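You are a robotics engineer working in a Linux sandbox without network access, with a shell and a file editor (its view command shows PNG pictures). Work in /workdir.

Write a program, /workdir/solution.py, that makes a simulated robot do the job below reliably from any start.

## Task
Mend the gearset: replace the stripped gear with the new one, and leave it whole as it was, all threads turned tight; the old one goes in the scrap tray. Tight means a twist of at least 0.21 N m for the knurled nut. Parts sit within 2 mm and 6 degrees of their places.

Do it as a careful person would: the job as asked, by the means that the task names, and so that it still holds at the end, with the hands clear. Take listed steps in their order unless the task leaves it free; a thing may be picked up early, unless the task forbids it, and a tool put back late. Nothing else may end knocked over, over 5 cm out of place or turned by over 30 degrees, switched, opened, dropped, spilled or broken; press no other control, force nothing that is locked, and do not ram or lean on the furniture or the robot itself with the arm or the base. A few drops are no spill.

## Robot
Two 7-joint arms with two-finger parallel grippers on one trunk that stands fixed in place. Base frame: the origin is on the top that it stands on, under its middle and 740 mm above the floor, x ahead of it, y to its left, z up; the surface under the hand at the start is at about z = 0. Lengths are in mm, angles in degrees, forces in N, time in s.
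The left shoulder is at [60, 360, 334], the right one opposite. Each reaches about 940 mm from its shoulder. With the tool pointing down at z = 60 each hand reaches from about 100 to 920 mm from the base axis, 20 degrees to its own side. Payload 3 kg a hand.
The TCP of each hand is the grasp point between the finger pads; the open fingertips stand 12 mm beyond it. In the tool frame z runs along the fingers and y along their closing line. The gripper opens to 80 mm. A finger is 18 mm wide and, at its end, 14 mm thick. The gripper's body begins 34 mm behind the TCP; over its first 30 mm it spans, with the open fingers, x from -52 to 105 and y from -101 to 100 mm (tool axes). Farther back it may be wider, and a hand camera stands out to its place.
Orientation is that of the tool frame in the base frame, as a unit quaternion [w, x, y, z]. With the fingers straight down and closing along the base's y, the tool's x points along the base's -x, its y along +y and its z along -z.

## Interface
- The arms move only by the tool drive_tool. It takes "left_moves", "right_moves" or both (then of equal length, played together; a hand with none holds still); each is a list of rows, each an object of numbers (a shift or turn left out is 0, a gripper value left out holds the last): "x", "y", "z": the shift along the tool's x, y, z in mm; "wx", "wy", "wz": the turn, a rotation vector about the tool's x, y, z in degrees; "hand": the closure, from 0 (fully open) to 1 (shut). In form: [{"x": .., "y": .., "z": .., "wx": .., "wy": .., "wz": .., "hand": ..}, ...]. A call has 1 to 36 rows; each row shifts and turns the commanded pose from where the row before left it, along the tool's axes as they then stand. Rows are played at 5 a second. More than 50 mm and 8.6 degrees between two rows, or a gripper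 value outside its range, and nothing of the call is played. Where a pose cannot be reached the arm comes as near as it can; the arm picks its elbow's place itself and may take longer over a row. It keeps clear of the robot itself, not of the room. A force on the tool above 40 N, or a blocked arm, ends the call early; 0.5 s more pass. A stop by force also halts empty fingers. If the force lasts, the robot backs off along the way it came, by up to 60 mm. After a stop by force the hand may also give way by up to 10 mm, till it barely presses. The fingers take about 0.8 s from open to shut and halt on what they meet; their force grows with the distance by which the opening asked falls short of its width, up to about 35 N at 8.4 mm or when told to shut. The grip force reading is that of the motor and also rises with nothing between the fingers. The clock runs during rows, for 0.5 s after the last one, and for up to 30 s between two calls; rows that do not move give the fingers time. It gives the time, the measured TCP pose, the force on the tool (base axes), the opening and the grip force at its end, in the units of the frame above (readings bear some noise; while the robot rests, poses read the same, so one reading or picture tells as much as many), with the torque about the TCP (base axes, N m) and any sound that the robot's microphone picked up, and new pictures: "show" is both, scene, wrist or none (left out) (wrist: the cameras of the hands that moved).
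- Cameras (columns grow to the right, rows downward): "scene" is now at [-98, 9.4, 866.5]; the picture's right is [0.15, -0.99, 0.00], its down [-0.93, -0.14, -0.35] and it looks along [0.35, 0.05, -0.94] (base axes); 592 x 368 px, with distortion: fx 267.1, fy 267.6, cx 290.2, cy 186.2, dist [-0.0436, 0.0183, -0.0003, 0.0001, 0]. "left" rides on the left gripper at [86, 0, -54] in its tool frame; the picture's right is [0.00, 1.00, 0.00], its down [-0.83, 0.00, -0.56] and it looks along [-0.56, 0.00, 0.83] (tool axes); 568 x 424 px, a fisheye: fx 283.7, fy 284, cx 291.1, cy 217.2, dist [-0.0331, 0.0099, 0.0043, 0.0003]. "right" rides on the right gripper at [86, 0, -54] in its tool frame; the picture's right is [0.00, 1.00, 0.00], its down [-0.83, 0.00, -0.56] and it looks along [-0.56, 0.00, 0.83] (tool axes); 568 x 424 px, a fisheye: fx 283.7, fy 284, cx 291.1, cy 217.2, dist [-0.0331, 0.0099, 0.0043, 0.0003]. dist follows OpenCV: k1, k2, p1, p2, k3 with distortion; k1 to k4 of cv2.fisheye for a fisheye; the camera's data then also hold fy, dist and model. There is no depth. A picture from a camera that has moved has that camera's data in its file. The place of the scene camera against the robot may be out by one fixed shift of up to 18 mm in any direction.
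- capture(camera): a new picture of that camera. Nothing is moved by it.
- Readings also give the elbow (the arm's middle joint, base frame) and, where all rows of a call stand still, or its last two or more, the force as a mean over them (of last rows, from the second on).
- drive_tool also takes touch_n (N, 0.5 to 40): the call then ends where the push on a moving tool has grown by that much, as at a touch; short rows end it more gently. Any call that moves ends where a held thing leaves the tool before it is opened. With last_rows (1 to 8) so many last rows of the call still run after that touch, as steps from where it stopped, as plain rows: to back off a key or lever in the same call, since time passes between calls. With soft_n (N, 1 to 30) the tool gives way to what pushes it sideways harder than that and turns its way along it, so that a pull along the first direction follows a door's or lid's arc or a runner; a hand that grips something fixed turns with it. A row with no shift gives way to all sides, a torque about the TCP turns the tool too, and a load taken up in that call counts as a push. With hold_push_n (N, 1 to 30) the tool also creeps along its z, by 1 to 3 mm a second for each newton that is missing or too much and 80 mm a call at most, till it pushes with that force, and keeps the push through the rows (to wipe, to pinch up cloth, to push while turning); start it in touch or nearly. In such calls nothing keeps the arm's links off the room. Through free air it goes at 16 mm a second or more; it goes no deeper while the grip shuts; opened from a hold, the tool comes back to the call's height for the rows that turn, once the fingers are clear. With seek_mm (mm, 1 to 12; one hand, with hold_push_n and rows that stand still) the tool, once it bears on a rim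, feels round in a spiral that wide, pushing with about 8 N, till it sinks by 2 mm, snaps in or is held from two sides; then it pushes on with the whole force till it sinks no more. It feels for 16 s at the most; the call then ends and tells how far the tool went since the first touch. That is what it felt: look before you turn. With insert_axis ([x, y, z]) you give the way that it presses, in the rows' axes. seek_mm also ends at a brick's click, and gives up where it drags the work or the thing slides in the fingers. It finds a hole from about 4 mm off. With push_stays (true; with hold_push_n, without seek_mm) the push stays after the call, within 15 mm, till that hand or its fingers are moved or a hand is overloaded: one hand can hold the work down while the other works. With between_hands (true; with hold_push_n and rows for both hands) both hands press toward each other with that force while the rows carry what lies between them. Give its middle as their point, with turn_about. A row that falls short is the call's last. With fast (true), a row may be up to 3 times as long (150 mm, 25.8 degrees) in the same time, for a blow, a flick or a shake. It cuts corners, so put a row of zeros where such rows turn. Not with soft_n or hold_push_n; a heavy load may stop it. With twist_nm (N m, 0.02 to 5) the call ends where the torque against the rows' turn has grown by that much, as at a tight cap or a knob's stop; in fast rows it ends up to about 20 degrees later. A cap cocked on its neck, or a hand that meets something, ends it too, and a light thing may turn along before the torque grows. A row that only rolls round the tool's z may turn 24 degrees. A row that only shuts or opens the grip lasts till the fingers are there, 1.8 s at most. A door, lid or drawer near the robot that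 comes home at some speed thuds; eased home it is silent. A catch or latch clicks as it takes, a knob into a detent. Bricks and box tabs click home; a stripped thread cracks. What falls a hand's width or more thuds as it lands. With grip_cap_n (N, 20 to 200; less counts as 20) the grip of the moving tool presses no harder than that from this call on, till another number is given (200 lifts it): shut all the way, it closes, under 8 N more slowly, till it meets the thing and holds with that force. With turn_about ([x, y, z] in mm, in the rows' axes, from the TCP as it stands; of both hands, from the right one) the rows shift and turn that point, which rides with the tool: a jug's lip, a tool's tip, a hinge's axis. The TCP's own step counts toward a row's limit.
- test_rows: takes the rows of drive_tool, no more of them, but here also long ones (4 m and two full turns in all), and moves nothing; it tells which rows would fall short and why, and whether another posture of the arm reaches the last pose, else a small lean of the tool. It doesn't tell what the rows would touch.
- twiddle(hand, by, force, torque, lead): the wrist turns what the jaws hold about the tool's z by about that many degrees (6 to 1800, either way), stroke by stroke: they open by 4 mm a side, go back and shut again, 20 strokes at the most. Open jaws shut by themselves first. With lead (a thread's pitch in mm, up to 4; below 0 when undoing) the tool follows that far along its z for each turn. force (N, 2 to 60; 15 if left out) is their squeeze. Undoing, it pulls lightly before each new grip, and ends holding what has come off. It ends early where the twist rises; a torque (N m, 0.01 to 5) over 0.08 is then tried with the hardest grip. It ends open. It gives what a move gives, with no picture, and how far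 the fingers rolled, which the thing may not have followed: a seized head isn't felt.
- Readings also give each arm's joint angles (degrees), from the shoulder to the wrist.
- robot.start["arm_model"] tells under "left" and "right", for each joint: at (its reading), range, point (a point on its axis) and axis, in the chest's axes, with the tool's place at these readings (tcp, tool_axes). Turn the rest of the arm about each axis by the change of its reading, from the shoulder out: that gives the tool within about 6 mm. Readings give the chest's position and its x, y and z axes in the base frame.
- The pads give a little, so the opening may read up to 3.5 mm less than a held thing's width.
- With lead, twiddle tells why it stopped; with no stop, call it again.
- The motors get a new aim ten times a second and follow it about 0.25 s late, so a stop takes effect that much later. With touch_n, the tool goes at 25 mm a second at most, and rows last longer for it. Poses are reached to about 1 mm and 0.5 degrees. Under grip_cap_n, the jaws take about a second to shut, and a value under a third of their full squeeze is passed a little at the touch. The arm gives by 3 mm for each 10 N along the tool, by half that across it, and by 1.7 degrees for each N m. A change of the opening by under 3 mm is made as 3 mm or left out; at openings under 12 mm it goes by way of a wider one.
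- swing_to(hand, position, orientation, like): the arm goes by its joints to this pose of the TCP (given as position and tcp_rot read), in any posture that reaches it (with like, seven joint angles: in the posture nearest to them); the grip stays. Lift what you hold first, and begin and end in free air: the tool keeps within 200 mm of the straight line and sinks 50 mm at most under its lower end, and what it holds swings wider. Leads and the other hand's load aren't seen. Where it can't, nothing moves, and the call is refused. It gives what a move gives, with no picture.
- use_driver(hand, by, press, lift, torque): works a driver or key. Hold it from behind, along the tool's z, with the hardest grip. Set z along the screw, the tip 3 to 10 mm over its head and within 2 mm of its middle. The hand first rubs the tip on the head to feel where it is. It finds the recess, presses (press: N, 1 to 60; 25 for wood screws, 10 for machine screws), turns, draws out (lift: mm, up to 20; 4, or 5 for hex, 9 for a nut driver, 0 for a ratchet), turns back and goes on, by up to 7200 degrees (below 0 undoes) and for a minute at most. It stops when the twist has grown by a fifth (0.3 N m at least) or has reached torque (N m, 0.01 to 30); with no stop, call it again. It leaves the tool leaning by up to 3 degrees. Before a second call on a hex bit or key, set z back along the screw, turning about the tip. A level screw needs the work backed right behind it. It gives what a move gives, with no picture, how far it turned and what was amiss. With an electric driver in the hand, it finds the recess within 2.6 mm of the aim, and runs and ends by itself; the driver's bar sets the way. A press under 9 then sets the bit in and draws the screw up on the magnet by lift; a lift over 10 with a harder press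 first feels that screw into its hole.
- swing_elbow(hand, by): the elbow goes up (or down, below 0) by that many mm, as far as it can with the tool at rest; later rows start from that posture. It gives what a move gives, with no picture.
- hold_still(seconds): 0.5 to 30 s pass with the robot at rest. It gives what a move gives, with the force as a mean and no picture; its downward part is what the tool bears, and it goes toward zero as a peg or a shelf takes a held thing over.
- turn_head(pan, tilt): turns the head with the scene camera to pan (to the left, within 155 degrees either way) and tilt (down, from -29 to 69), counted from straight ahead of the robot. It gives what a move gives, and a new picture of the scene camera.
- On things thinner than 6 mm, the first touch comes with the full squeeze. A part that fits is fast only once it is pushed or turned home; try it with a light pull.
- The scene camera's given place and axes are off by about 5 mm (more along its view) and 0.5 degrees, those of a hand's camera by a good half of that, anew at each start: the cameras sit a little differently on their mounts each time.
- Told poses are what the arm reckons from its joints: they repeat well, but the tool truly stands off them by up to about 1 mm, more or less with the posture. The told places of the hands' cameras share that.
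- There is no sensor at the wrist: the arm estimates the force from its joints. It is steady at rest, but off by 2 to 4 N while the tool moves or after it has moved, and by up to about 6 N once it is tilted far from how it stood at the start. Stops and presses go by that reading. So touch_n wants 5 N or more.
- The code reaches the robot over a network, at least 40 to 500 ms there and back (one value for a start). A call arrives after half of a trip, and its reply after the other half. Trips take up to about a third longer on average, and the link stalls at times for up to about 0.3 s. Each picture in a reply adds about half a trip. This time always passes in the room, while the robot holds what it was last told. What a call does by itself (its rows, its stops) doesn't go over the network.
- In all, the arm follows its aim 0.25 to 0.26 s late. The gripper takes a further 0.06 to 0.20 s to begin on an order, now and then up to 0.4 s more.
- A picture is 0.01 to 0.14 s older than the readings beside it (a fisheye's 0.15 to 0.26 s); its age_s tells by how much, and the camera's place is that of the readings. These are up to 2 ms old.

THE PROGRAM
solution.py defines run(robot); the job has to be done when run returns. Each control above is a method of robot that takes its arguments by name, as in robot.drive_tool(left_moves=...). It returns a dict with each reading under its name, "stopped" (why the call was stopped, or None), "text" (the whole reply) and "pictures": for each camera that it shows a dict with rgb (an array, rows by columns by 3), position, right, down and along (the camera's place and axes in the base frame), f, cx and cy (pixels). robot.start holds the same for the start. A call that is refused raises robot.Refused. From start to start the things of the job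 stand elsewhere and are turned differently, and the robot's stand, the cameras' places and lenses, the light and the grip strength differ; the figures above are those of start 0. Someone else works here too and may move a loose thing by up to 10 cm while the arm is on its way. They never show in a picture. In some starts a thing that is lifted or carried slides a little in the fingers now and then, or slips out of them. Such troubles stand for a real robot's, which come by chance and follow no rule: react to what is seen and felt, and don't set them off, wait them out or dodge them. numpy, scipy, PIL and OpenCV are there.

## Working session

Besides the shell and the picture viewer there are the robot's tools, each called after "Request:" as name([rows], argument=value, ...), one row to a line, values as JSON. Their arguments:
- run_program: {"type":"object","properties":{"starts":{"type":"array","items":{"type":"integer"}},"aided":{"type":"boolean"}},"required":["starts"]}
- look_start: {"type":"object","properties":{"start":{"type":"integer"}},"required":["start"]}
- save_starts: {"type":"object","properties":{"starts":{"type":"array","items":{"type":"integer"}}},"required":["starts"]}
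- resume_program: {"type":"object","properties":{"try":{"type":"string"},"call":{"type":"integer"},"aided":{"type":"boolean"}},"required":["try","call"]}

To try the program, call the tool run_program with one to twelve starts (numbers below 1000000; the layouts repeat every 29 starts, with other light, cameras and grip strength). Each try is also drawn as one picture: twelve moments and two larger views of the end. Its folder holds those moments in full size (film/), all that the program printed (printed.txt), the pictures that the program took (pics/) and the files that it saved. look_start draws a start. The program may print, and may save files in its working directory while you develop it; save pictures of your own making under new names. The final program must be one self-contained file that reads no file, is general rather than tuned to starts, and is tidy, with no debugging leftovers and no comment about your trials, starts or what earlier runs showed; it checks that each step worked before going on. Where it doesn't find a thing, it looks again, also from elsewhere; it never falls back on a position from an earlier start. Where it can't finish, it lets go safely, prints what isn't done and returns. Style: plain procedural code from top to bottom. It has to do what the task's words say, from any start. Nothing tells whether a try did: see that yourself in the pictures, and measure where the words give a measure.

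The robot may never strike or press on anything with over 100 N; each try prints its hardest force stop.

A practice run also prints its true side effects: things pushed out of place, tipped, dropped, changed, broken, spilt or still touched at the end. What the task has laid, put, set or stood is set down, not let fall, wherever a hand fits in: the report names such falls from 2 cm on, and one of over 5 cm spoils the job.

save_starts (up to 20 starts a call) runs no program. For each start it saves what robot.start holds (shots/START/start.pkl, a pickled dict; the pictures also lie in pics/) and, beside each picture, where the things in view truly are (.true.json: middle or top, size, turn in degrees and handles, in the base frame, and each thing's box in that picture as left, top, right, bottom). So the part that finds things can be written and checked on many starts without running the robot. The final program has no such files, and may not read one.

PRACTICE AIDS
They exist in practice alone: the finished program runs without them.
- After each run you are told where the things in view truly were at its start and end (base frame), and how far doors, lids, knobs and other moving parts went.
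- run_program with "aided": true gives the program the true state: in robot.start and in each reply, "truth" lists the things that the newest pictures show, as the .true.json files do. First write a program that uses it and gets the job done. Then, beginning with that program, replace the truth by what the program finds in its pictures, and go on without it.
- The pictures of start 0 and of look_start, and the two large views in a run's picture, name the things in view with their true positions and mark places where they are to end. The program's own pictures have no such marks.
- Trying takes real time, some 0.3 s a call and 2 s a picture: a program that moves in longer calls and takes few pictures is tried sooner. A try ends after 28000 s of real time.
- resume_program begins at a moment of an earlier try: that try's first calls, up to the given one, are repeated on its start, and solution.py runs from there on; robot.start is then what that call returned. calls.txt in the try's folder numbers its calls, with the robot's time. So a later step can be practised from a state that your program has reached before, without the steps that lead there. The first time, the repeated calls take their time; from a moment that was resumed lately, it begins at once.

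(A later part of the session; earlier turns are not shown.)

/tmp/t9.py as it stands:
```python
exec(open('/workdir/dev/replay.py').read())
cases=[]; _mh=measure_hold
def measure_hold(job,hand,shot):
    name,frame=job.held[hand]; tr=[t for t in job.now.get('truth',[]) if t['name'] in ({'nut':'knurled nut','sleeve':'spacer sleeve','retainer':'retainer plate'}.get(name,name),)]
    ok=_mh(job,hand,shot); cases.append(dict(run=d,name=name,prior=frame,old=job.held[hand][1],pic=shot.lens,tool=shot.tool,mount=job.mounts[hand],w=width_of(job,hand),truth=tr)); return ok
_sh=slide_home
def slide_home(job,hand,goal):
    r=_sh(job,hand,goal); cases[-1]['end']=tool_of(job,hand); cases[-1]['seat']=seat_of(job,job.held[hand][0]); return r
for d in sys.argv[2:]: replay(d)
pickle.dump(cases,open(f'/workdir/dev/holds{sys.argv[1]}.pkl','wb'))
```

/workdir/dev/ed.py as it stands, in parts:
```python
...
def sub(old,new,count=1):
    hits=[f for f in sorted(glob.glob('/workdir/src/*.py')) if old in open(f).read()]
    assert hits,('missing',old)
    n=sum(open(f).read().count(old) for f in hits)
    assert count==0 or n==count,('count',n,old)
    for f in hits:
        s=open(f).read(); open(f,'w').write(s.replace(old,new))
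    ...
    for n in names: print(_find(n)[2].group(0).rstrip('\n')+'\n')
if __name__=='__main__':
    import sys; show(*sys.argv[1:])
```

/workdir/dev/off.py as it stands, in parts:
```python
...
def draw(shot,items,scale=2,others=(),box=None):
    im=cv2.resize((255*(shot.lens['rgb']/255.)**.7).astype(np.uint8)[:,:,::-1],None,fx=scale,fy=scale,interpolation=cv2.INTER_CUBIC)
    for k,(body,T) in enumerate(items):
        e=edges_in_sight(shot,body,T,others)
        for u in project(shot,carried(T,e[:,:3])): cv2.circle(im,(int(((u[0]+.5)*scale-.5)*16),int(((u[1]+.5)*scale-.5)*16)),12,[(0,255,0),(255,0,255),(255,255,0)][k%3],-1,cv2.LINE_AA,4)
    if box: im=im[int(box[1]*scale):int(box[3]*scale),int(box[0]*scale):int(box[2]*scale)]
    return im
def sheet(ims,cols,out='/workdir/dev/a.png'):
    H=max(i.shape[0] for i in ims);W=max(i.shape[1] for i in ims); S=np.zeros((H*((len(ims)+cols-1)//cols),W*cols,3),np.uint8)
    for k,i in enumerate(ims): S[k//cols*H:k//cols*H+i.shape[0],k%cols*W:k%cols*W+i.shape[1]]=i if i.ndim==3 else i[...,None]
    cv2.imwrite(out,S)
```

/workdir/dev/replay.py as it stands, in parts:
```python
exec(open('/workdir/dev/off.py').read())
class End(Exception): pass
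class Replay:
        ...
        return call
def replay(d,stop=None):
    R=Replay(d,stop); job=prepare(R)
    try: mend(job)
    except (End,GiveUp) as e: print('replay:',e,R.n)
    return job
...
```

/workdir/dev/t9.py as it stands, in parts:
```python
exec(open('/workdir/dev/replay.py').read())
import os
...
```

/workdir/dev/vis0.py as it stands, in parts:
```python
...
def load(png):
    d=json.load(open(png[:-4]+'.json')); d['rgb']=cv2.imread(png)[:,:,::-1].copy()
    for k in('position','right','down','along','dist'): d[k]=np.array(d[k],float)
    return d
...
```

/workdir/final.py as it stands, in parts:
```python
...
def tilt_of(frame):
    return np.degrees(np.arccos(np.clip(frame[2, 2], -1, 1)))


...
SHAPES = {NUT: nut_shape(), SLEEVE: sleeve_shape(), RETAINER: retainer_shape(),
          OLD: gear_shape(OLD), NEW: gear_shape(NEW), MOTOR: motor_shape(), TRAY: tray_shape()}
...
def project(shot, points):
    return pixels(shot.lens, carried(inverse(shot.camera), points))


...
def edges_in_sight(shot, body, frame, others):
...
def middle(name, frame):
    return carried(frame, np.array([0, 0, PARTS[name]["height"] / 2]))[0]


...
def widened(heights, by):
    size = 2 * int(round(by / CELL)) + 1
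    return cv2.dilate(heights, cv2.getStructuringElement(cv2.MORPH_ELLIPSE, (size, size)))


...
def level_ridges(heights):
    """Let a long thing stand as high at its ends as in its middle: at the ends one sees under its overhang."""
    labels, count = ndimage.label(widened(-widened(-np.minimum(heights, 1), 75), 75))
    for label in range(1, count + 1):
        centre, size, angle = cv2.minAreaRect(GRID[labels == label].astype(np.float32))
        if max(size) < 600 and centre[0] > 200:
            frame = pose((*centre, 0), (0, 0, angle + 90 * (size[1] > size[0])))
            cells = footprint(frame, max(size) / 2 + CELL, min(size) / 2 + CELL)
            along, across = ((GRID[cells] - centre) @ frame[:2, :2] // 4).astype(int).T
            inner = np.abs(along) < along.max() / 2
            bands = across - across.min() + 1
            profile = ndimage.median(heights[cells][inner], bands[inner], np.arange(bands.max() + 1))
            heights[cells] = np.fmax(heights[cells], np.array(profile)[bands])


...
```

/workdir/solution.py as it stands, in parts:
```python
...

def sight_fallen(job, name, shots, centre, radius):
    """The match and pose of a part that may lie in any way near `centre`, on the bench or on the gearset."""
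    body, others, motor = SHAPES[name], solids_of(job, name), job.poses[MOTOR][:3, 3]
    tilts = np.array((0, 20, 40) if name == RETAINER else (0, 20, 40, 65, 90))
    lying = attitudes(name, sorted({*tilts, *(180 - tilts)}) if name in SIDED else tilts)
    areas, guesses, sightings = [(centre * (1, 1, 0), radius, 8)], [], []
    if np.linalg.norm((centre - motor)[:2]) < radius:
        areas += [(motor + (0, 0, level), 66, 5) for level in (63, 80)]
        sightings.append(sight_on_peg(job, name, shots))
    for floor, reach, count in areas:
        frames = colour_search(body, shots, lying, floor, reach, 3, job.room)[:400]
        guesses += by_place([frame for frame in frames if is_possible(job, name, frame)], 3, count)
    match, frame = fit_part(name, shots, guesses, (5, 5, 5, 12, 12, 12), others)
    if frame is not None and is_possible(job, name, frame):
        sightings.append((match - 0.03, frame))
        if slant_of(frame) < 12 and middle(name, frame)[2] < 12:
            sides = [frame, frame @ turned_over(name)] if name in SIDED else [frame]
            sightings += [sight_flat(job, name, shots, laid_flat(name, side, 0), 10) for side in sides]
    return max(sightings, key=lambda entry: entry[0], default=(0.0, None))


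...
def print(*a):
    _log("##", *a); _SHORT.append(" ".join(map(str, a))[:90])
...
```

View /workdir/dev/a.png

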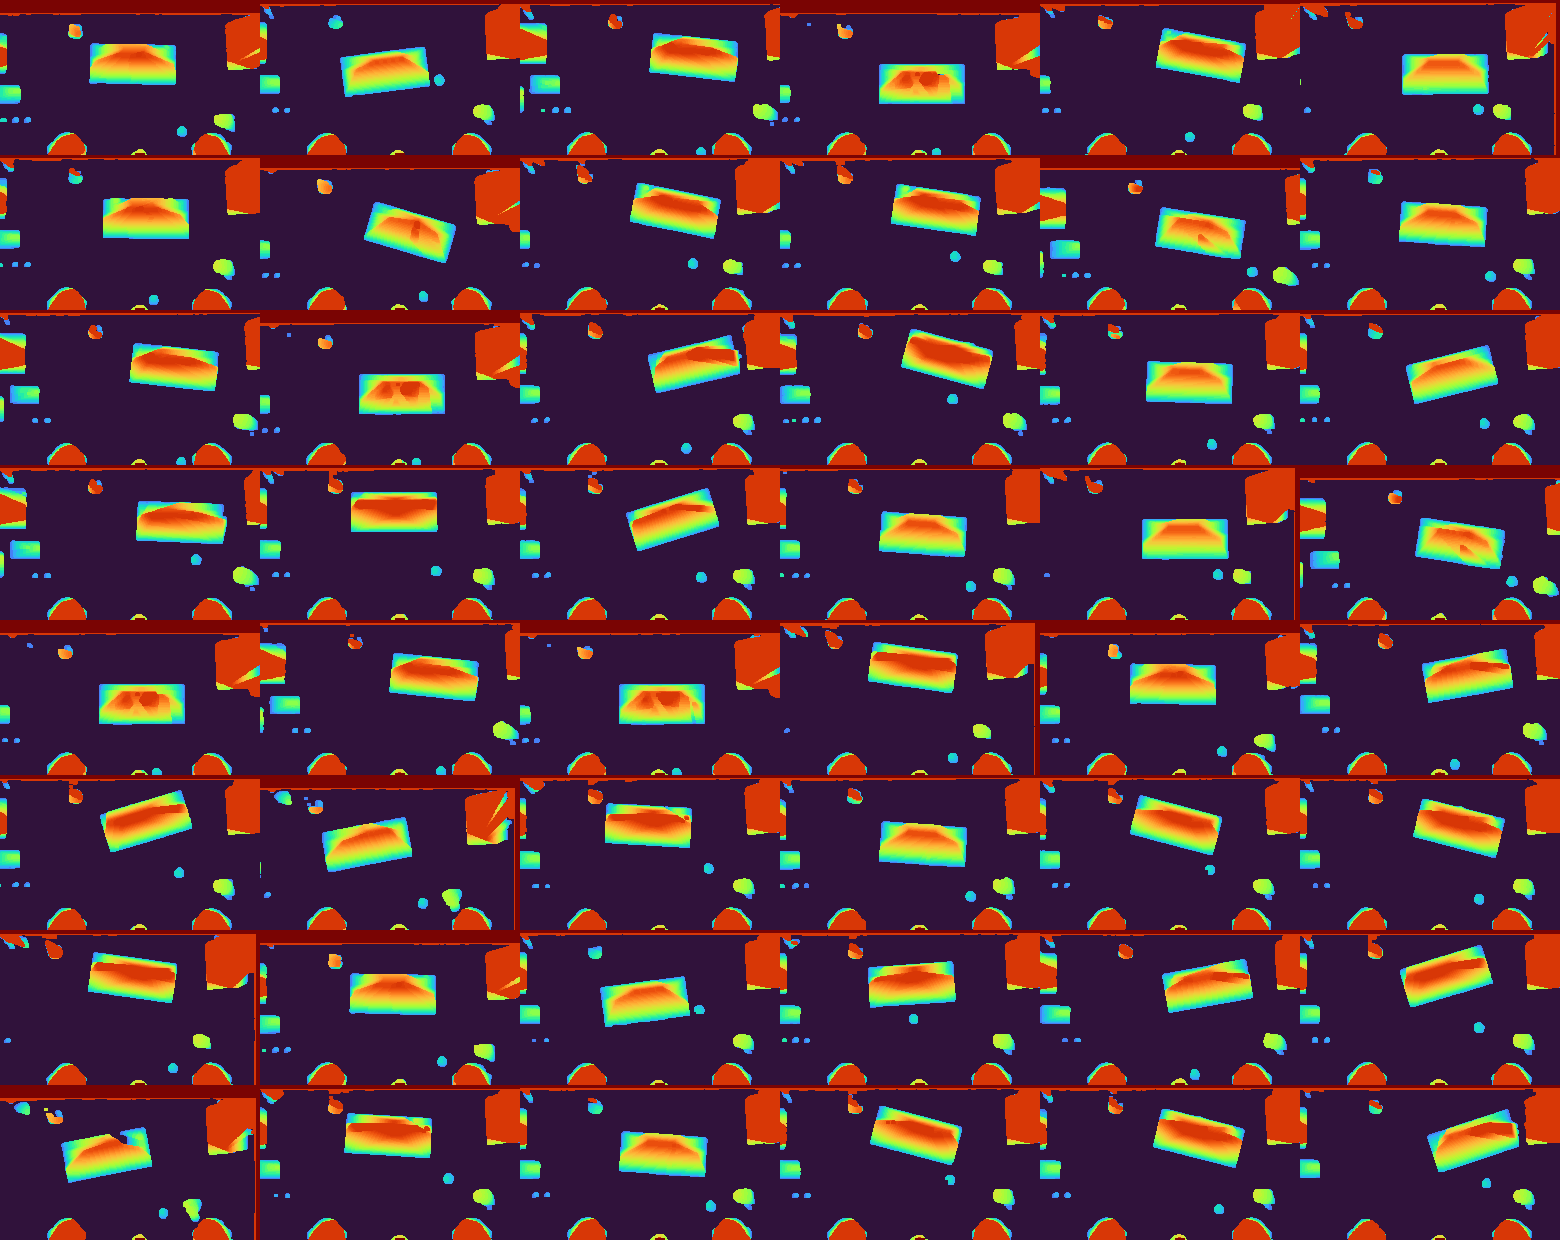

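```bash
cd /workdir; python - <<'EOF'
exec(open('dev/ed.py').read().split("if __name__")[0])
sub("widened(-widened(-np.minimum(heights, 1), 75), 75)","widened(-widened(-np.minimum(heights, 1), 50), 50)")
sub("if max(size) < 600 and centre[0] > 200:","if 250 < max(size) < 600 and centre[0] > 200:")
EOF
python dev/t9.py | awk '{print $1,$6,$7,$8}' | tr '\n' ' '; echo; cat dev/drops.py; cat src/20_shapes.py src/30_fit.py
```

```text
017_start1 [(280, 0, 14), 017_start10 [(260, 0, 13), 017_start12 [(300, 0, 28), 017_start13 [(290, 0, 0), 017_start14 [(300, 0, 15), 017_start15 [(260, 0, 8), 017_start16 [(290, 0, 10), 017_start17 [(260, 0, 10), 017_start18 [(300, 0, 12), 017_start20 [(300, 0, 14), 017_start21 [(270, 0, 26), 017_start6 [(270, 0, 35), 019_start12 [(300, 0, 31), 019_start13 [(300, 0, 8), 019_start22 [(300, 0, 26), 019_start23 [(300, 0, 17), 019_start24 [(260, 0, 15), 019_start25 [(270, 0, 10), 019_start26 [(300, 0, 42), 019_start27 [(300, 0, 0), 019_start28 [(290, 0, 18), 019_start35 [(270, 0, 17), 019_start44 [(260, 0, 10), 019_start50 [(270, 0, 23), 020_start13 [(290, 0, 8), 020_start41 [(300, 0, 26), 020_start42 [(300, 0, 7), 020_start58 [(300, 0, 15), 020_start59 [(290, 0, 13), 020_start60 [(290, 0, 18), 020_start61 [(300, 0, 11), 020_start62 [(280, 0, 19), 020_start63 [(300, 0, 17), 020_start64 [(270, 0, 21), 020_start65 [(300, 0, 10), 020_start66 [(300, 0, 16), 021_start0 [(300, 0, 14), 021_start1 [(280, 0, 14), 021_start10 [(270, 0, 16), 021_start11 [(300, 0, 13), 021_start2 [(290, 0, 16), 021_start3 [(300, 0, 19), 021_start4 [(280, 0, 43), 021_start5 [(300, 0, 15), 021_start6 [(270, 0, 22), 021_start7 [(300, 0, 10), 021_start8 [(300, 0, 15), 021_start9 [(300, 0, 24), 


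# ======== development only: drop what is carried, to practise the recovery
_swing = swing; _D = {"n": 0}
def swing(job, hand, joints, goal):
    if "rng" not in _D:
        _D["rng"] = np.random.default_rng(int(job.robot.start["pictures"]["left"]["rgb"].astype(np.int64).sum()) + _SALT)
        _D["at"] = set(_D["rng"].choice(10, _DROPS, replace=False).tolist())
    if hand in job.held and job.held[hand][1][2, 2] < 0:
        _D["n"] += 1
        if _D["n"] - 1 in _D["at"]:
            f = _D["rng"].uniform(0.0, 0.9); j0 = joints_of(job, hand); arm = job.arms[hand]
            mid = j0 + f * (joints - j0); _swing(job, hand, mid, tool_at(arm, mid))
            far = max(1.0, apart(job.aim[hand], goal)); nxt = tool_at(arm, mid + (joints - mid) * min(1, 90 / far))
            rows = rows_between(job.aim[hand], nxt, 30); rows[0]["hand"] = float(1 - (width_of(job, hand) + 8) / 80)
            _log("## DROP", job.held[hand][0], _r(job.aim[hand][:3, 3], 0)); _SHORT.append("DROP " + job.held[hand][0])
            job.robot.drive_tool(**{hand + "_moves": rows + [{"x": 0}] * 2})
            note(job, job.robot.drive_tool(**{hand + "_moves": [{"hand": 1.0}]}))
    return _swing(job, hand, joints, goal)

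# ---------------------------------------------------------------- shapes
# A shape has edges (rows of point and tangent), drums whose outline depends on the view,
# convex solids that hide things (rows of planes), patches (points of a known colour) and
# a halo (a colour that is not to be seen round it).

def ring(radius, z, count, x=0.0, y=0.0):
    angle = (np.arange(count) + 0.5) * 2 * np.pi / count
    cos, sin = np.cos(angle), np.sin(angle)
    return np.column_stack([x + radius * cos, y + radius * sin, z + 0 * cos, -sin, cos, 0 * cos])


def line(start, end, count):
    start, run = np.array(start, float), np.subtract(end, start)
    along = (np.arange(count)[:, None] + 0.5) / count
    return np.hstack([start + along * run, np.tile(run / np.linalg.norm(run), (count, 1))])


def outline(half_x, half_y, z, count, short=0):
    """The sides of a rectangle, each stopping short of the corners."""
    x, y = half_x - short, half_y - short
    return np.vstack([line((-x, s * half_y, z), (x, s * half_y, z), count) for s in (1, -1)]
                     + [line((s * half_x, -y, z), (s * half_x, y, z), count) for s in (1, -1)])


def drum(radius, low, high, x=0.0, y=0.0):
    normals = ring(1, 0, 16)[:, :3]
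    sides = np.column_stack([normals, normals @ (x, y, 0) + 0.98 * radius - 0.2])
    return np.vstack([sides, (0, 0, 1, high - 0.3), (0, 0, -1, -low - 0.3)])


def block(low, high):
    return np.vstack([np.column_stack([np.eye(3), np.subtract(high, 0.3)]),
                      np.column_stack([-np.eye(3), -np.add(low, 0.3)])])


def moved_edges(frame, edges):
    return np.hstack([carried(frame, edges[:, :3]), edges[:, 3:] @ frame[:3, :3].T])


def moved_solid(frame, solid):
    normals = solid[:, :3] @ frame[:3, :3].T
    return np.column_stack([normals, solid[:, 3] + normals @ frame[:3, 3]])


def shape(edges, solids, patches, drums=(), halo=None):
    return SimpleNamespace(edges=np.vstack(edges), solids=solids, drums=drums, halo=halo,
                           patches={colour: np.vstack(rows)[:, :3] for colour, rows in patches.items()})


def sleeve_shape():
    edges = [ring(r, z, n) for z in (0, 15.6) for r, n in ((10.2, 48), (6.2, 16))]
    faces = [ring(8.2, z, 16) for z in (0, 15.6)] + [ring(10.2, 7.8, 24)]
    return shape(edges, [drum(10.2, 0, 15.6)], {"red": faces}, [(10.2, 0, 15.6)], "red")


def nut_shape():
    edges = [ring(16.5, z, 48) for z in (2.6, 12.4)] + [ring(6.2, z, 24) for z in (0, 12.5)] + [ring(10, 0, 24)]
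    faces = [ring(12, z, 16) for z in (2.6, 12.5)] + [ring(16.5, 7.5, 24)]
    return shape(edges, [drum(16.5, 2.6, 12.5), drum(10, 0, 4)], {"black": faces}, [(16.4, 2.6, 12.4)], "black")


def teeth(z):
    flanks = np.vstack([line((22.6, s * 1.3, z), (25.4, s * 0.95, z), 2) for s in (1, -1)])
    return np.vstack([moved_edges(spun(a), flanks) for a in range(0, 360, 15)])


def gear_shape(name):
    edges = [ring(r, z, 24) for z in (-0.2, 14.2) for r in (9.2 if name == NEW else 10.7, 6.4)]
    edges += [teeth(z) if name == NEW else ring(22.5, z, 48) for z in (0, 14)]
    faces = [ring(r, z, 16) for z in (0, 14) for r in (14, 19)]
    if name == NEW:
        return shape(edges, [drum(25.5, 0, 14)], {"white": faces}, halo="white")
    return shape(edges, [drum(22, 0, 14)], {"wood": faces, "grey": [ring(8, z, 16) for z in (0, 14)]}, halo="grey")


def retainer_shape():
    arm = np.vstack([ring(8.5, 2.7, 24, 36), ring(4.8, 2.7, 12, 36), ring(8.5, 0, 24, 36)]
                    + [line((14, s * 5.9, z), (29, s * 5.9, z), 7) for s in (1, -1) for z in (0, 2.7)])
    arm = arm[(arm[:, 0] > 29.5) | (np.abs(arm[:, 1]) > 5.8)]
    face = np.vstack([part for z in (0, 2.7) for part in (line((15, 0, z), (29, 0, z), 5), ring(6.7, z, 6, 36))])
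    turns = [spun(a) for a in (60, 180, 300)]
    edges = [moved_edges(t, arm) for t in turns] + [ring(13.6, 15, 40), ring(7.0, 15, 20), ring(7.0, 0, 20)]
    solids = [moved_solid(t, s) for t in turns for s in (block((0, -5.9, 0), (30, 5.9, 2.7)), drum(8.5, 0, 2.7, 36))]
    faces = [moved_edges(t, face) for t in turns] + [ring(10.3, z, 12) for z in (0, 15)] + [ring(13.6, 9, 12)]
    return shape(edges, solids + [drum(13.6, 0, 15)], {"brass": faces}, [(13.6, 3, 15)], "brass")


def motor_shape():
    """What stays of the gearset: plate, motor, carrier, shaft and pins."""
    edges = [outline(59.7, 79.7, 5, 24), ring(59.5, 54, 64), ring(47.5, 63, 32), ring(5, 125.9, 24)]
    edges += [ring(5.7, 7.8, 12, x, y) for x in (47.5, -47.5) for y in (67.5, -67.5)]
    edges += [ring(3.8, 85.2, 16, x, y) for x, y in PINS]
    solids = [block((-59.7, -79.7, 0), (59.7, 79.7, 5)), drum(59.5, 12, 54), drum(47.5, 50, 63),
              drum(13, 60, 79), drum(6, 70, 121), drum(5, 70, 125.9)] + [drum(4, 60, 85.2, x, y) for x, y in PINS]
    patches = {"grey": [outline(54, 74, 5, 12)], "wood": [outline(66, 86, 0, 12)]}
    return shape(edges, solids, patches, [(6, 84, 120)])


def tray_shape():
    walls = [block((-65, y, 0), (65, y + 3, 28)) for y in (-50, 47)]
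    walls += [block((x, -50, 0), (x + 3, 50, 28)) for x in (-65, 62)]
    patches = {"red": [outline(58, 43, 26, 8), outline(30, 20, 4, 3)], "wood": [outline(73, 58, 0, 8)]}
    return shape([outline(65, 50, 28, 16, 8), outline(64, 49, 0, 16, 8)], walls, patches)


def hand_solids(width):
    """The fingers and the gripper's body in the tool frame."""
    gap = width / 2
    finger = [block((-11, gap - 1, -8), (11, gap + 16, 14)), block((-13, gap + 5, -40), (13, gap + 29, -4))]
    return finger + [moved_solid(spun(180), s) for s in finger] + [block((-26, -105, -110), (26, 105, -32))]


SHAPES = {NUT: nut_shape(), SLEEVE: sleeve_shape(), RETAINER: retainer_shape(),
          OLD: gear_shape(OLD), NEW: gear_shape(NEW), MOTOR: motor_shape(), TRAY: tray_shape()}


def combined(placed):
    """One shape out of several (shape, frame) pairs; the frames only turn about z."""
    patches, drums = {}, []
    for body, frame in placed:
        drums += [(radius, low + frame[2, 3], high + frame[2, 3]) for radius, low, high in body.drums]
        for colour, points in body.patches.items():
            patches.setdefault(colour, []).append(carried(frame, points))
    return shape([moved_edges(frame, body.edges) for body, frame in placed],
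                 [moved_solid(frame, solid) for body, frame in placed for solid in body.solids], patches, drums)


# ---------------------------------------------------------------- pictures

def make_shot(picture, tool, mount, width):
    """A hand camera's picture with its pose, its slopes and colours, and what the hand hides of it."""
    smooth = cv2.GaussianBlur(picture["rgb"].astype(np.float32), (0, 0), 0.7)
    shot = SimpleNamespace(lens=picture, tool=tool, camera=tool @ mount, smooth=smooth,
                           slopes=[cv2.Sobel(smooth, cv2.CV_32F, dx, 1 - dx, ksize=1) / 2 for dx in (1, 0)],
                           blockers=[moved_solid(tool, solid) for solid in hand_solids(width)])
    v, u = np.mgrid[2:smooth.shape[0]:4, 2:smooth.shape[1]:4]
    u, v = (u - picture["cx"]) / picture["f"], (v - picture["cy"]) / picture["fy"]
    angle = np.hypot(u, v) * (1 + 0.025 * (u * u + v * v))
    rays = np.dstack([u * np.sinc(angle / np.pi), v * np.sinc(angle / np.pi), np.cos(angle)])
    behind = hidden(carried(shot.camera, 300 * rays.reshape(-1, 3)), shot.camera[:3, 3], shot.blockers)
    shot.hand_mask = cv2.resize(behind.reshape(u.shape).astype(np.float32), smooth.shape[1::-1])
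    shot.colours = {colour: share * (1 - shot.hand_mask) for colour, share in colour_maps(shot).items()}
    return shot


def ramp(values, zero, one):
    return np.clip((values - zero) / (one - zero), 0, 1)


def colour_maps(shot):
    """For each colour a picture from 0 to 1. Colours are measured against the bench's wood."""
    logs = np.log(shot.smooth + 2)
    tones = np.dstack([logs[..., 0] - logs[..., 1], logs[..., 2] - logs[..., 1], logs[..., 1]])
    spots = project(shot, np.mgrid[60:500:10, -450:450:10, 0:1].reshape(3, -1).T)
    bench = sample(tones, spots[None])[0][in_picture(shot, spots)]
    for some in (bench, tones[::4, ::4].reshape(-1, 3), np.tile((0.29, -0.38, 4.3), (99, 1))):
        wood = some[(np.abs(some[:, 0] - 0.3) < 0.17) & (np.abs(some[:, 1] + 0.42) < 0.25) & (some[:, 2] > 3.3)]
        if len(wood) > 50:
            break
    red, blue, light = np.moveaxis((tones - np.median(wood, 0)).astype(np.float32), 2, 0)
    green = -red - 0.42 * blue
    maps = {"wood": ramp(np.abs(green), 0.14, 0.08) * ramp(blue, 0.23, 0.15) * ramp(light, -1.4, -1.0),
            "brass": ramp(green, 0.07, 0.13) * ramp(blue, 0.2, 0.05),
            "red": ramp(red, 0.15, 0.35),
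            "grey": ramp(blue, 0.12, 0.24) * ramp(red, 0, -0.12)}
    maps["white"] = maps["grey"] * ramp(light, -0.3, 0.1)
    maps["black"] = np.maximum(maps["grey"], ramp(light, -0.8, -1.2)) * ramp(light, 0.1, -0.4) * (1 - maps["red"])
    return maps


def pixels(lens, points):
    """Project points, given in the camera's frame, through its fisheye lens."""
    x, y, z = np.moveaxis(points, -1, 0)
    off = np.hypot(x, y) + 1e-9
    angle = np.arctan2(off, z)
    scale = angle * np.polyval([*lens["dist"][::-1], 1], angle ** 2) / off
    return np.stack([lens["f"] * x * scale + lens["cx"], lens["fy"] * y * scale + lens["cy"]], -1)


def project(shot, points):
    return pixels(shot.lens, carried(inverse(shot.camera), points))


def in_picture(shot, spots):
    height, width = shot.smooth.shape[:2]
    u, v = spots[..., 0], spots[..., 1]
    inside = (u > 4) & (u < width - 5) & (v > 4) & (v < height - 5)
    return inside & (np.hypot(u - shot.lens["cx"], v - shot.lens["cy"]) < 1.02 * shot.lens["f"])


def sample(image, spots, how=cv2.INTER_LINEAR):
    """The image's values at an array (two axes and u, v) of pixel positions."""
    return cv2.remap(image, spots.astype(np.float32), None, how)


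def hidden(points, eye, solids):
    """Which points the eye cannot see for the solids."""
    result = np.zeros(len(points), bool)
    for solid in solids:
        rate = (eye - points) @ solid[:, :3].T
        crossing = (solid[:, 3] - points @ solid[:, :3].T) / np.where(np.abs(rate) < 1e-9, 1e-9, rate)
        result |= np.where(rate < 0, crossing, 0).max(1).clip(0) < np.where(rate < 0, 1, crossing).min(1).clip(None, 1)
    return result


def in_sight(shot, body, frame, points, others):
    """Which of the body's points the shot shows, with the body at this frame."""
    eye, world = shot.camera[:3, 3], carried(frame, points)
    seen = in_picture(shot, project(shot, world)) & ~hidden(points, carried(inverse(frame), eye)[0], body.solids)
    seen[seen] = ~hidden(world[seen], eye, shot.blockers + list(others))
    return seen


def edges_in_sight(shot, body, frame, others):
    eye = carried(inverse(frame), shot.camera[:3, 3])[0]
    edges = [body.edges]
    for radius, low, high in body.drums:
        aside = np.arccos(min(1, radius / max(np.hypot(eye[0], eye[1]), 1e-6)))
        for angle in np.arctan2(eye[1], eye[0]) + np.array([aside, -aside]):
            x, y = radius * np.cos(angle), radius * np.sin(angle)
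            edges.append(line((x, y, low), (x, y, high), int((high - low) / 2)))
    edges = np.vstack(edges)
    return edges[in_sight(shot, body, frame, edges[:, :3], others)]


def find_edges(shot, edges, reach):
    """For edges in the camera's frame: the nearest clear edges of the picture, their normals and strengths."""
    spots = pixels(shot.lens, edges[:, :3])
    normals = (pixels(shot.lens, edges[:, :3] + 0.1 * edges[:, 3:]) - spots)[:, ::-1] * (1, -1)
    normals /= np.linalg.norm(normals, axis=1, keepdims=True) + 1e-9
    steps = np.arange(-reach - 0.5, reach + 0.6, 0.5)
    probes = spots[:, None] + steps[:, None] * normals[:, None]
    du, dv = (sample(slope, probes, cv2.INTER_CUBIC) for slope in shot.slopes)
    nu, nv = normals[:, None, :1], normals[:, None, 1:]
    across, along = np.linalg.norm(du * nu + dv * nv, axis=2), np.linalg.norm(du * nv - dv * nu, axis=2)
    before, here, after = across[:, :-2], across[:, 1:-1], across[:, 2:]
    strength = np.where((here > before) & (here >= after), np.maximum(here - 0.7 * along[:, 1:-1], 0), 0)
    best = np.arange(len(edges)), (strength * np.exp(-1.4 * (steps[1:-1] / reach) ** 2)).argmax(1)
    peak = 0.25 * (before - after)[best] / np.minimum((before - 2 * here + after)[best], -1e-6)
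    offset = steps[1:-1][best[1]] + peak.clip(-0.5, 0.5)
    return spots + offset[:, None] * normals, normals, np.minimum(strength[best] / 8, 1)


def fit(body, shots, place, spread, reaches, others=()):
    """The numbers x with which place(x, shot), the body's pose, lays its edges onto those of the pictures.

    x is expected to be 0, give or take `spread`; edges are sought within each of `reaches` pixels in turn.
    """
    spread = np.array(spread, float)
    x = np.zeros(len(spread))
    for reach in reaches:
        errors, slopes, weights = [], [], []
        for shot in shots:
            edges = edges_in_sight(shot, body, place(x, shot), others)
            if len(edges) < 8:
                continue
            frames = inverse(shot.camera) @ [place(x + step, shot) for step in [0 * x, *np.diag(spread / 100)]]
            found, normals, strength = find_edges(shot, moved_edges(frames[0], edges), reach)
            misses = ((pixels(shot.lens, carried(frames, edges[:, :3])) - found) * normals).sum(2)
            errors.append(misses[0])
            slopes.append(100 * (misses[1:] - misses[0]).T)
            weights.append(strength)
        if not errors:
            break
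        errors, slopes, weights = np.concatenate(errors), np.vstack(slopes), np.concatenate(weights)
        step = 0 * x
        for _ in range(6):
            trust = weights / (1 + ((errors + slopes @ step) / (0.3 * reach)) ** 2)
            step = -np.linalg.solve(slopes.T @ (slopes * trust[:, None]) + np.eye(len(x)),
                                    slopes.T @ (trust * errors) + x / spread)
        x = x + step * spread
    return x


def fit_pose(body, shots, frame, spread, reaches, others=()):
    """Refine a pose; `spread` is for the shifts along and the turns about the base axes."""
    return nudged(frame, fit(body, shots, lambda x, shot: nudged(frame, x), spread, reaches, others))


def edge_match(body, shots, frame, others=(), slack=0.8):
    """From 0 to 1: how much of the body's edges the pictures show within `slack` pixels."""
    marks = [np.zeros(10)]
    for shot in shots:
        edges = edges_in_sight(shot, body, frame, others)
        if len(edges):
            edges = moved_edges(inverse(shot.camera) @ frame, edges)
            found, _, strength = find_edges(shot, edges, 2 * slack)
            miss = np.linalg.norm(found - pixels(shot.lens, edges[:, :3]), axis=1)
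            marks.append(strength * np.exp(-0.5 * (miss / slack) ** 2))
    return np.concatenate(marks).mean()


def colour_match(body, shots, frame, others=()):
    """From 0 to 1: how well the body's patches have their colours in the pictures."""
    shares = []
    for colour, points in body.patches.items():
        marks = [np.zeros(1)]
        for shot in shots:
            seen = points[in_sight(shot, body, frame, points, others)]
            if len(seen):
                marks.append(sample(shot.colours[colour], project(shot, carried(frame, seen))[None])[0])
        shares.append(np.concatenate(marks).mean())
    return np.mean(shares)
```

```bash
cd /workdir; grep -l "inspect" runs/*/log.txt | tr '\n' ' '; cat > dev/t10.py <<'EOF'
# dump the inputs of every sight_fallen of a recorded run, replayed with that run's own code
import sys,pickle,os,copy,numpy as np,cv2
os.makedirs('/workdir/dev/fall',exist_ok=True); os.chdir('/tmp')
src=open('/workdir/dev/replay.py').read().split('\n',1)[1].split('def replay')[0]; exec(src)
for d in sys.argv[1:]:
    G={}; exec(open(f'/workdir/runs/{d}/solution.py').read(),G)
    out=[]; ms=G['make_shot']; sf=G['sight_fallen']
    def make_shot(picture,tool,mount,width):
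        s=ms(picture,tool,mount,width); s.args=(dict(picture,rgb=cv2.imencode('.png',picture['rgb'])[1]),tool,mount,width); return s
    def sight_fallen(job,name,shots,centre,radius):
        res=sf(job,name,shots,centre,radius)
        out.append(dict(name=name,shots=[s.args for s in shots],centre=centre,poses=copy.deepcopy(job.poses),room=job.room.astype(np.int16),pin=job.pin,phase=job.phase,res=res,true=G['_T'].get(name),n=R.n,worker=job.worker)); return res
    G['make_shot']=make_shot; G['sight_fallen']=sight_fallen
    R=Replay(d); job=G['prepare'](G['_Robot'](R))
    try: G['mend'](job)
    except Exception as e: print(d,repr(e)[:80],R.n,len(R.calls))
    pickle.dump(out,open(f'/workdir/dev/fall/{d}.pkl','wb')); print(d,len(out)); sys.stdout.flush()
EOF
(python dev/t10.py 021_start{0,1,2,3,4,5} > /tmp/a.txt 2>&1 &) ; python dev/t10.py 021_start{6,7,8,9,10,11} > /tmp/b.txt 2>&1; cat /tmp/a.txt /tmp/b.txt
```

```text
runs/016_start6/log.txt runs/016_start9/log.txt runs/017_start15/log.txt runs/017_start17/log.txt runs/017_start21/log.txt runs/019_start13/log.txt runs/019_start22/log.txt runs/019_start23/log.txt runs/019_start24/log.txt runs/019_start26/log.txt runs/019_start50/log.txt runs/020_start42/log.txt runs/020_start62/log.txt runs/020_start63/log.txt runs/020_start66/log.txt runs/021_start0/log.txt runs/021_start1/log.txt runs/021_start10/log.txt runs/021_start11/log.txt runs/021_start2/log.txt runs/021_start3/log.txt runs/021_start4/log.txt runs/021_start5/log.txt runs/021_start6/log.txt runs/021_start7/log.txt runs/021_start8/log.txt runs/021_start9/log.txt 
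Still running in the background as job /tmp/bash_jobs.1000/98bfe55f9ae6 (pid 7080).
```

```bash
cd /workdir; cat /tmp/a.txt /tmp/b.txt
```

```text
021_start0 8
021_start1 7
021_start2 GiveUp('the stripped gear was not found') 426 433
021_start2 20
021_start6 GiveUp('no hand gets at the stripped gear') 211 217
021_start6 2
021_start7 GiveUp('no hand gets at the new gear') 696 703
021_start7 37
021_start8 12
```

```bash
cd /workdir; (python dev/t10.py 020_start{42,62,63,66} 016_start6 > /tmp/c.txt 2>&1 &) ; sleep 100; cat /tmp/a.txt /tmp/b.txt | grep -v Give | tr '\n' ' '; cat > dev/t11.py <<'EOF'
exec(open('/workdir/dev/off.py').read())
import os
for f in sorted(os.listdir('dev/fall')):
    for k,e in enumerate(pickle.load(open('dev/fall/'+f,'rb'))):
        m,fr=e['res']; t=e['true']; c=e['centre']
        if fr is None: continue
        err=np.linalg.norm(middle(e['name'],fr)-t[0]) if t else -1
        far=np.linalg.norm(np.subtract(t[0],c)[:2]) if t else -1
        if m>0.27 or far<130: print(f[:-4].replace('start',''),k,e['name'][:5],len(e['shots']),f"m={m:.2f} z={middle(e['name'],fr)[2]:.0f} tilt={tilt_of(fr):.0f} | true tilt {t and t[2]} z={t and t[0][2]} err={err:.0f} far={far:.0f}", 'OK' if err<6 else 'FALSE' if m>0.28 else 'MISS')
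EOF
python dev/t11.py
```

```text
021_start0 8 021_start1 7 021_start2 20 021_start3 6 021_start4 5 021_start5 4 021_start6 2 021_start7 37 021_start8 12 021_start9 8 021_start10 2 021_start11 10 021_0 0 new g 2 m=0.57 z=29 tilt=71 | true tilt 0 z=7.0 err=208 far=96 FALSE
021_0 1 new g 2 m=0.28 z=83 tilt=8 | true tilt 0 z=7.0 err=158 far=201 FALSE
021_0 2 new g 2 m=0.83 z=7 tilt=0 | true tilt 0 z=7.0 err=1 far=3 OK
021_0 3 new g 2 m=0.77 z=7 tilt=0 | true tilt 0 z=7.0 err=1 far=1 OK
021_0 4 retai 2 m=0.65 z=8 tilt=0 | true tilt 0 z=8.0 err=9 far=6 FALSE
021_0 5 retai 2 m=0.70 z=7 tilt=0 | true tilt 0 z=8.0 err=8 far=45 FALSE
021_0 6 retai 2 m=0.65 z=7 tilt=180 | true tilt 180 z=8.0 err=10 far=97 FALSE
021_0 7 retai 2 m=0.62 z=7 tilt=180 | true tilt 180 z=8.0 err=10 far=10 FALSE
021_1 0 new g 2 m=0.63 z=7 tilt=0 | true tilt 0 z=7.0 err=1 far=78 OK
021_1 1 new g 2 m=0.40 z=17 tilt=42 | true tilt 0 z=7.0 err=107 far=1 FALSE
021_1 2 new g 2 m=0.79 z=7 tilt=0 | true tilt 0 z=7.0 err=0 far=4 OK
021_1 3 retai 2 m=0.52 z=16 tilt=21 | true tilt 21 z=15.0 err=8 far=83 FALSE
021_1 4 retai 2 m=0.63 z=16 tilt=21 | true tilt 21 z=15.0 err=8 far=10 FALSE
021_1 5 sleev 2 m=0.77 z=8 tilt=0 | true tilt 0 z=8.0 err=1 far=73 OK
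021_1 6 sleev 2 m=0.80 z=8 tilt=0 | true tilt 0 z=8.0 err=0 far=1 OK
021_10 0 retai 2 m=0.70 z=17 tilt=23 | true tilt 23 z=15.0 err=9 far=91 FALSE
021_10 1 retai 2 m=0.61 z=18 tilt=23 | true tilt 23 z=15.0 err=9 far=10 FALSE
021_11 0 nut 2 m=0.31 z=15 tilt=52 | true tilt 180 z=7.0 err=154 far=152 FALSE
021_11 1 new g 2 m=0.39 z=102 tilt=37 | true tilt 180 z=7.0 err=129 far=192 FALSE
021_11 2 new g 2 m=0.72 z=8 tilt=0 | true tilt 180 z=7.0 err=2 far=91 OK
021_11 3 new g 2 m=0.59 z=23 tilt=62 | true tilt 180 z=7.0 err=167 far=1 FALSE
021_11 4 new g 2 m=0.61 z=7 tilt=0 | true tilt 180 z=7.0 err=2 far=162 OK
021_11 6 new g 2 m=0.84 z=7 tilt=0 | true tilt 180 z=7.0 err=1 far=2 OK
021_11 7 new g 2 m=0.47 z=83 tilt=33 | true tilt 180 z=7.0 err=391 far=334 FALSE
021_11 8 new g 2 m=0.44 z=27 tilt=44 | true tilt 180 z=7.0 err=531 far=380 FALSE
021_11 9 new g 2 m=0.42 z=28 tilt=67 | true tilt 180 z=7.0 err=573 far=526 FALSE
021_2 0 retai 2 m=0.60 z=88 tilt=1 | true tilt 0 z=87.0 err=9 far=9 FALSE
021_2 1 retai 2 m=0.65 z=7 tilt=0 | true tilt 0 z=8.0 err=10 far=38 FALSE
021_2 2 strip 2 m=0.20 z=26 tilt=93 | true tilt 90 z=23.0 err=58 far=102 MISS
021_2 3 strip 2 m=0.12 z=20 tilt=43 | true tilt 90 z=23.0 err=68 far=59 MISS
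021_2 5 strip 2 m=0.16 z=20 tilt=49 | true tilt 90 z=23.0 err=249 far=105 MISS
021_2 8 strip 2 m=0.35 z=81 tilt=20 | true tilt 90 z=23.0 err=68 far=150 FALSE
021_2 9 strip 2 m=0.25 z=17 tilt=56 | true tilt 90 z=23.0 err=48 far=37 MISS
021_2 11 strip 2 m=0.15 z=14 tilt=15 | true tilt 90 z=23.0 err=246 far=125 MISS
021_2 14 strip 2 m=0.15 z=22 tilt=40 | true tilt 90 z=23.0 err=240 far=105 MISS
021_3 0 sleev 2 m=0.66 z=7 tilt=0 | true tilt 0 z=8.0 err=1 far=60 OK
021_3 1 strip 2 m=0.50 z=72 tilt=1 | true tilt 0 z=72.0 err=0 far=0 OK
021_3 2 retai 2 m=0.72 z=8 tilt=0 | true tilt 0 z=8.0 err=10 far=9 FALSE
021_3 3 retai 2 m=0.60 z=7 tilt=180 | true tilt 180 z=8.0 err=10 far=139 FALSE
021_3 4 retai 2 m=0.65 z=7 tilt=180 | true tilt 180 z=8.0 err=10 far=10 FALSE
021_3 5 retai 2 m=0.52 z=7 tilt=180 | true tilt 180 z=8.0 err=9 far=57 FALSE
021_4 0 nut 2 m=0.57 z=7 tilt=0 | true tilt 0 z=7.0 err=1 far=76 OK
021_4 1 nut 2 m=0.66 z=6 tilt=0 | true tilt 0 z=7.0 err=1 far=1 OK
021_4 2 sleev 2 m=0.76 z=8 tilt=0 | true tilt 0 z=8.0 err=1 far=24 OK
021_4 3 new g 2 m=0.83 z=7 tilt=0 | true tilt 0 z=7.0 err=0 far=0 OK
021_4 4 new g 2 m=0.40 z=23 tilt=47 | true tilt 4 z=22.0 err=4 far=62 OK
021_5 0 nut 2 m=0.60 z=7 tilt=0 | true tilt 0 z=7.0 err=1 far=34 OK
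021_5 1 strip 2 m=0.42 z=8 tilt=0 | true tilt 0 z=11.0 err=3 far=34 OK
021_5 2 sleev 2 m=0.57 z=9 tilt=81 | true tilt 90 z=10.0 err=1 far=146 OK
021_5 3 sleev 2 m=0.32 z=9 tilt=23 | true tilt 90 z=10.0 err=1 far=8 OK
021_6 0 nut 2 m=0.53 z=7 tilt=0 | true tilt 0 z=7.0 err=1 far=26 OK
021_6 1 strip 2 m=0.45 z=11 tilt=16 | true tilt 172 z=10.0 err=2 far=60 OK
021_7 0 retai 2 m=0.63 z=15 tilt=18 | true tilt 19 z=14.0 err=9 far=70 FALSE
021_7 1 new g 2 m=0.30 z=85 tilt=40 | true tilt 0 z=22.0 err=147 far=56 FALSE
021_7 3 new g 2 m=0.26 z=25 tilt=38 | true tilt 0 z=22.0 err=155 far=5 MISS
021_7 11 new g 2 m=0.29 z=18 tilt=45 | true tilt 0 z=22.0 err=111 far=8 FALSE
021_7 13 new g 2 m=0.28 z=82 tilt=47 | true tilt 0 z=22.0 err=206 far=170 MISS
021_7 14 new g 2 m=0.29 z=28 tilt=92 | true tilt 0 z=22.0 err=308 far=251 FALSE
021_7 15 new g 2 m=0.72 z=28 tilt=53 | true tilt 0 z=22.0 err=184 far=307 FALSE
021_7 16 new g 2 m=0.44 z=24 tilt=90 | true tilt 0 z=22.0 err=321 far=182 FALSE
021_7 17 new g 2 m=0.55 z=11 tilt=45 | true tilt 0 z=22.0 err=159 far=8 FALSE
021_7 18 new g 2 m=0.45 z=13 tilt=4 | true tilt 0 z=22.0 err=11 far=157 FALSE
021_7 19 new g 2 m=0.29 z=82 tilt=47 | true tilt 0 z=22.0 err=205 far=170 FALSE
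021_7 21 new g 2 m=0.34 z=84 tilt=48 | true tilt 0 z=22.0 err=201 far=138 FALSE
021_7 22 new g 2 m=0.42 z=14 tilt=39 | true tilt 0 z=22.0 err=125 far=186 FALSE
021_7 23 new g 2 m=0.68 z=32 tilt=80 | true tilt 0 z=22.0 err=222 far=122 FALSE
021_7 24 new g 2 m=0.24 z=25 tilt=39 | true tilt 0 z=22.0 err=155 far=5 MISS
021_7 26 new g 2 m=0.29 z=83 tilt=47 | true tilt 0 z=22.0 err=202 far=170 FALSE
021_7 28 new g 2 m=0.53 z=9 tilt=42 | true tilt 0 z=22.0 err=157 far=5 FALSE
021_7 29 new g 2 m=0.49 z=7 tilt=0 | true tilt 0 z=22.0 err=18 far=154 FALSE
021_7 30 new g 2 m=0.31 z=83 tilt=52 | true tilt 0 z=22.0 err=206 far=170 FALSE
021_7 32 new g 2 m=0.31 z=26 tilt=53 | true tilt 0 z=22.0 err=144 far=5 FALSE
021_7 33 new g 2 m=0.43 z=12 tilt=9 | true tilt 0 z=22.0 err=12 far=143 FALSE
021_7 35 new g 2 m=0.73 z=20 tilt=42 | true tilt 0 z=22.0 err=160 far=8 FALSE
021_7 36 new g 2 m=0.34 z=23 tilt=87 | true tilt 0 z=22.0 err=332 far=361 FALSE
021_8 0 strip 2 m=0.17 z=16 tilt=24 | true tilt 0 z=35.0 err=21 far=58 MISS
021_8 1 strip 2 m=0.21 z=19 tilt=11 | true tilt 0 z=35.0 err=16 far=13 MISS
021_8 4 strip 2 m=0.40 z=22 tilt=11 | true tilt 0 z=35.0 err=16 far=123 FALSE
021_8 5 strip 2 m=0.34 z=28 tilt=73 | true tilt 0 z=35.0 err=15 far=10 FALSE
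021_8 6 new g 2 m=0.73 z=7 tilt=0 | true tilt 0 z=7.0 err=1 far=79 OK
021_8 7 new g 2 m=0.81 z=7 tilt=0 | true tilt 0 z=7.0 err=1 far=1 OK
021_8 8 new g 2 m=0.80 z=7 tilt=0 | true tilt 0 z=7.0 err=1 far=1 OK
021_8 9 new g 2 m=0.76 z=7 tilt=0 | true tilt 0 z=7.0 err=1 far=72 OK
021_8 10 new g 2 m=0.79 z=7 tilt=0 | true tilt 0 z=7.0 err=1 far=1 OK
021_8 11 new g 2 m=0.76 z=7 tilt=0 | true tilt 0 z=7.0 err=1 far=1 OK
021_9 0 retai 2 m=0.69 z=7 tilt=0 | true tilt 0 z=8.0 err=9 far=18 FALSE
021_9 1 new g 2 m=0.30 z=82 tilt=55 | true tilt 180 z=7.0 err=278 far=225 FALSE
021_9 2 new g 2 m=0.30 z=83 tilt=56 | true tilt 180 z=7.0 err=279 far=266 FALSE
021_9 4 new g 2 m=0.42 z=27 tilt=65 | true tilt 180 z=7.0 err=301 far=232 FALSE
021_9 5 new g 2 m=0.83 z=7 tilt=0 | true tilt 180 z=7.0 err=2 far=5 OK
021_9 6 new g 2 m=0.79 z=7 tilt=0 | true tilt 180 z=7.0 err=2 far=55 OK
021_9 7 retai 2 m=0.61 z=8 tilt=0 | true tilt 0 z=8.0 err=9 far=52 FALSE
```

```bash
cd /workdir; cat /tmp/c.txt; cat > dev/fl.py <<'EOF'
exec(open('/workdir/dev/off.py').read())
import os
_C={}
def case(run,k):
    run=run.replace('_','_start')
    if run not in _C: _C[run]=pickle.load(open(f'/workdir/dev/fall/{run}.pkl','rb'))
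    e=_C[run][k]
    job=SimpleNamespace(poses=dict(e['poses']),room=e['room'].astype(np.float32),pin=e['pin'],phase=e['phase'],held={},hints={},worker=e['worker'],failed=[])
    shots=[make_shot(dict(p,rgb=cv2.imdecode(p['rgb'],1)),t,m,w) for p,t,m,w in e['shots']]
    return job,shots,e
def crop(shot,items,p,half=45,scale=2):
    u=project(shot,np.array([p],float))[0]; im=draw(shot,items,scale); H=half*scale
    im=cv2.copyMakeBorder(im,2*H,2*H,2*H,2*H,0); x,y=(np.clip(u,-half,[568+half,424+half])*scale+2*H).astype(int)
    return im[y-H:y+H,x-H:x+H].copy()
EOF
cat > dev/t12.py <<'EOF'
exec(open('/workdir/dev/fl.py').read())
ims=[]
for run,k in [('021_0',0),('021_7',15),('021_7',35),('021_7',23),('021_11',3),('021_1',1),('021_11',7),('021_11',1)]:
    job,shots,e=case(run,k); fr=e['res'][1]
    for s in shots:
        im=crop(s,[(SHAPES[e['name']],fr)],middle(e['name'],fr),55); cv2.putText(im,f"{run} {k} n={len(edges_in_sight(s,SHAPES[e['name']],fr,[]))}",(2,12),0,0.45,(0,255,255)); ims.append(im)
for run,k in [('021_2',2),('021_2',3),('021_2',9),('021_4',4),('021_5',3),('021_6',1),('021_7',3),('021_8',1)]:
    job,shots,e=case(run,k); fr=e['res'][1]
    for s in shots:
        im=crop(s,[],e['true'][0],55); cv2.putText(im,f"{run} {k}",(2,12),0,0.45,(0,255,255)); ims.append(im)
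sheet(ims,8)
EOF
python dev/t12.py
```

```text
(no output)
```

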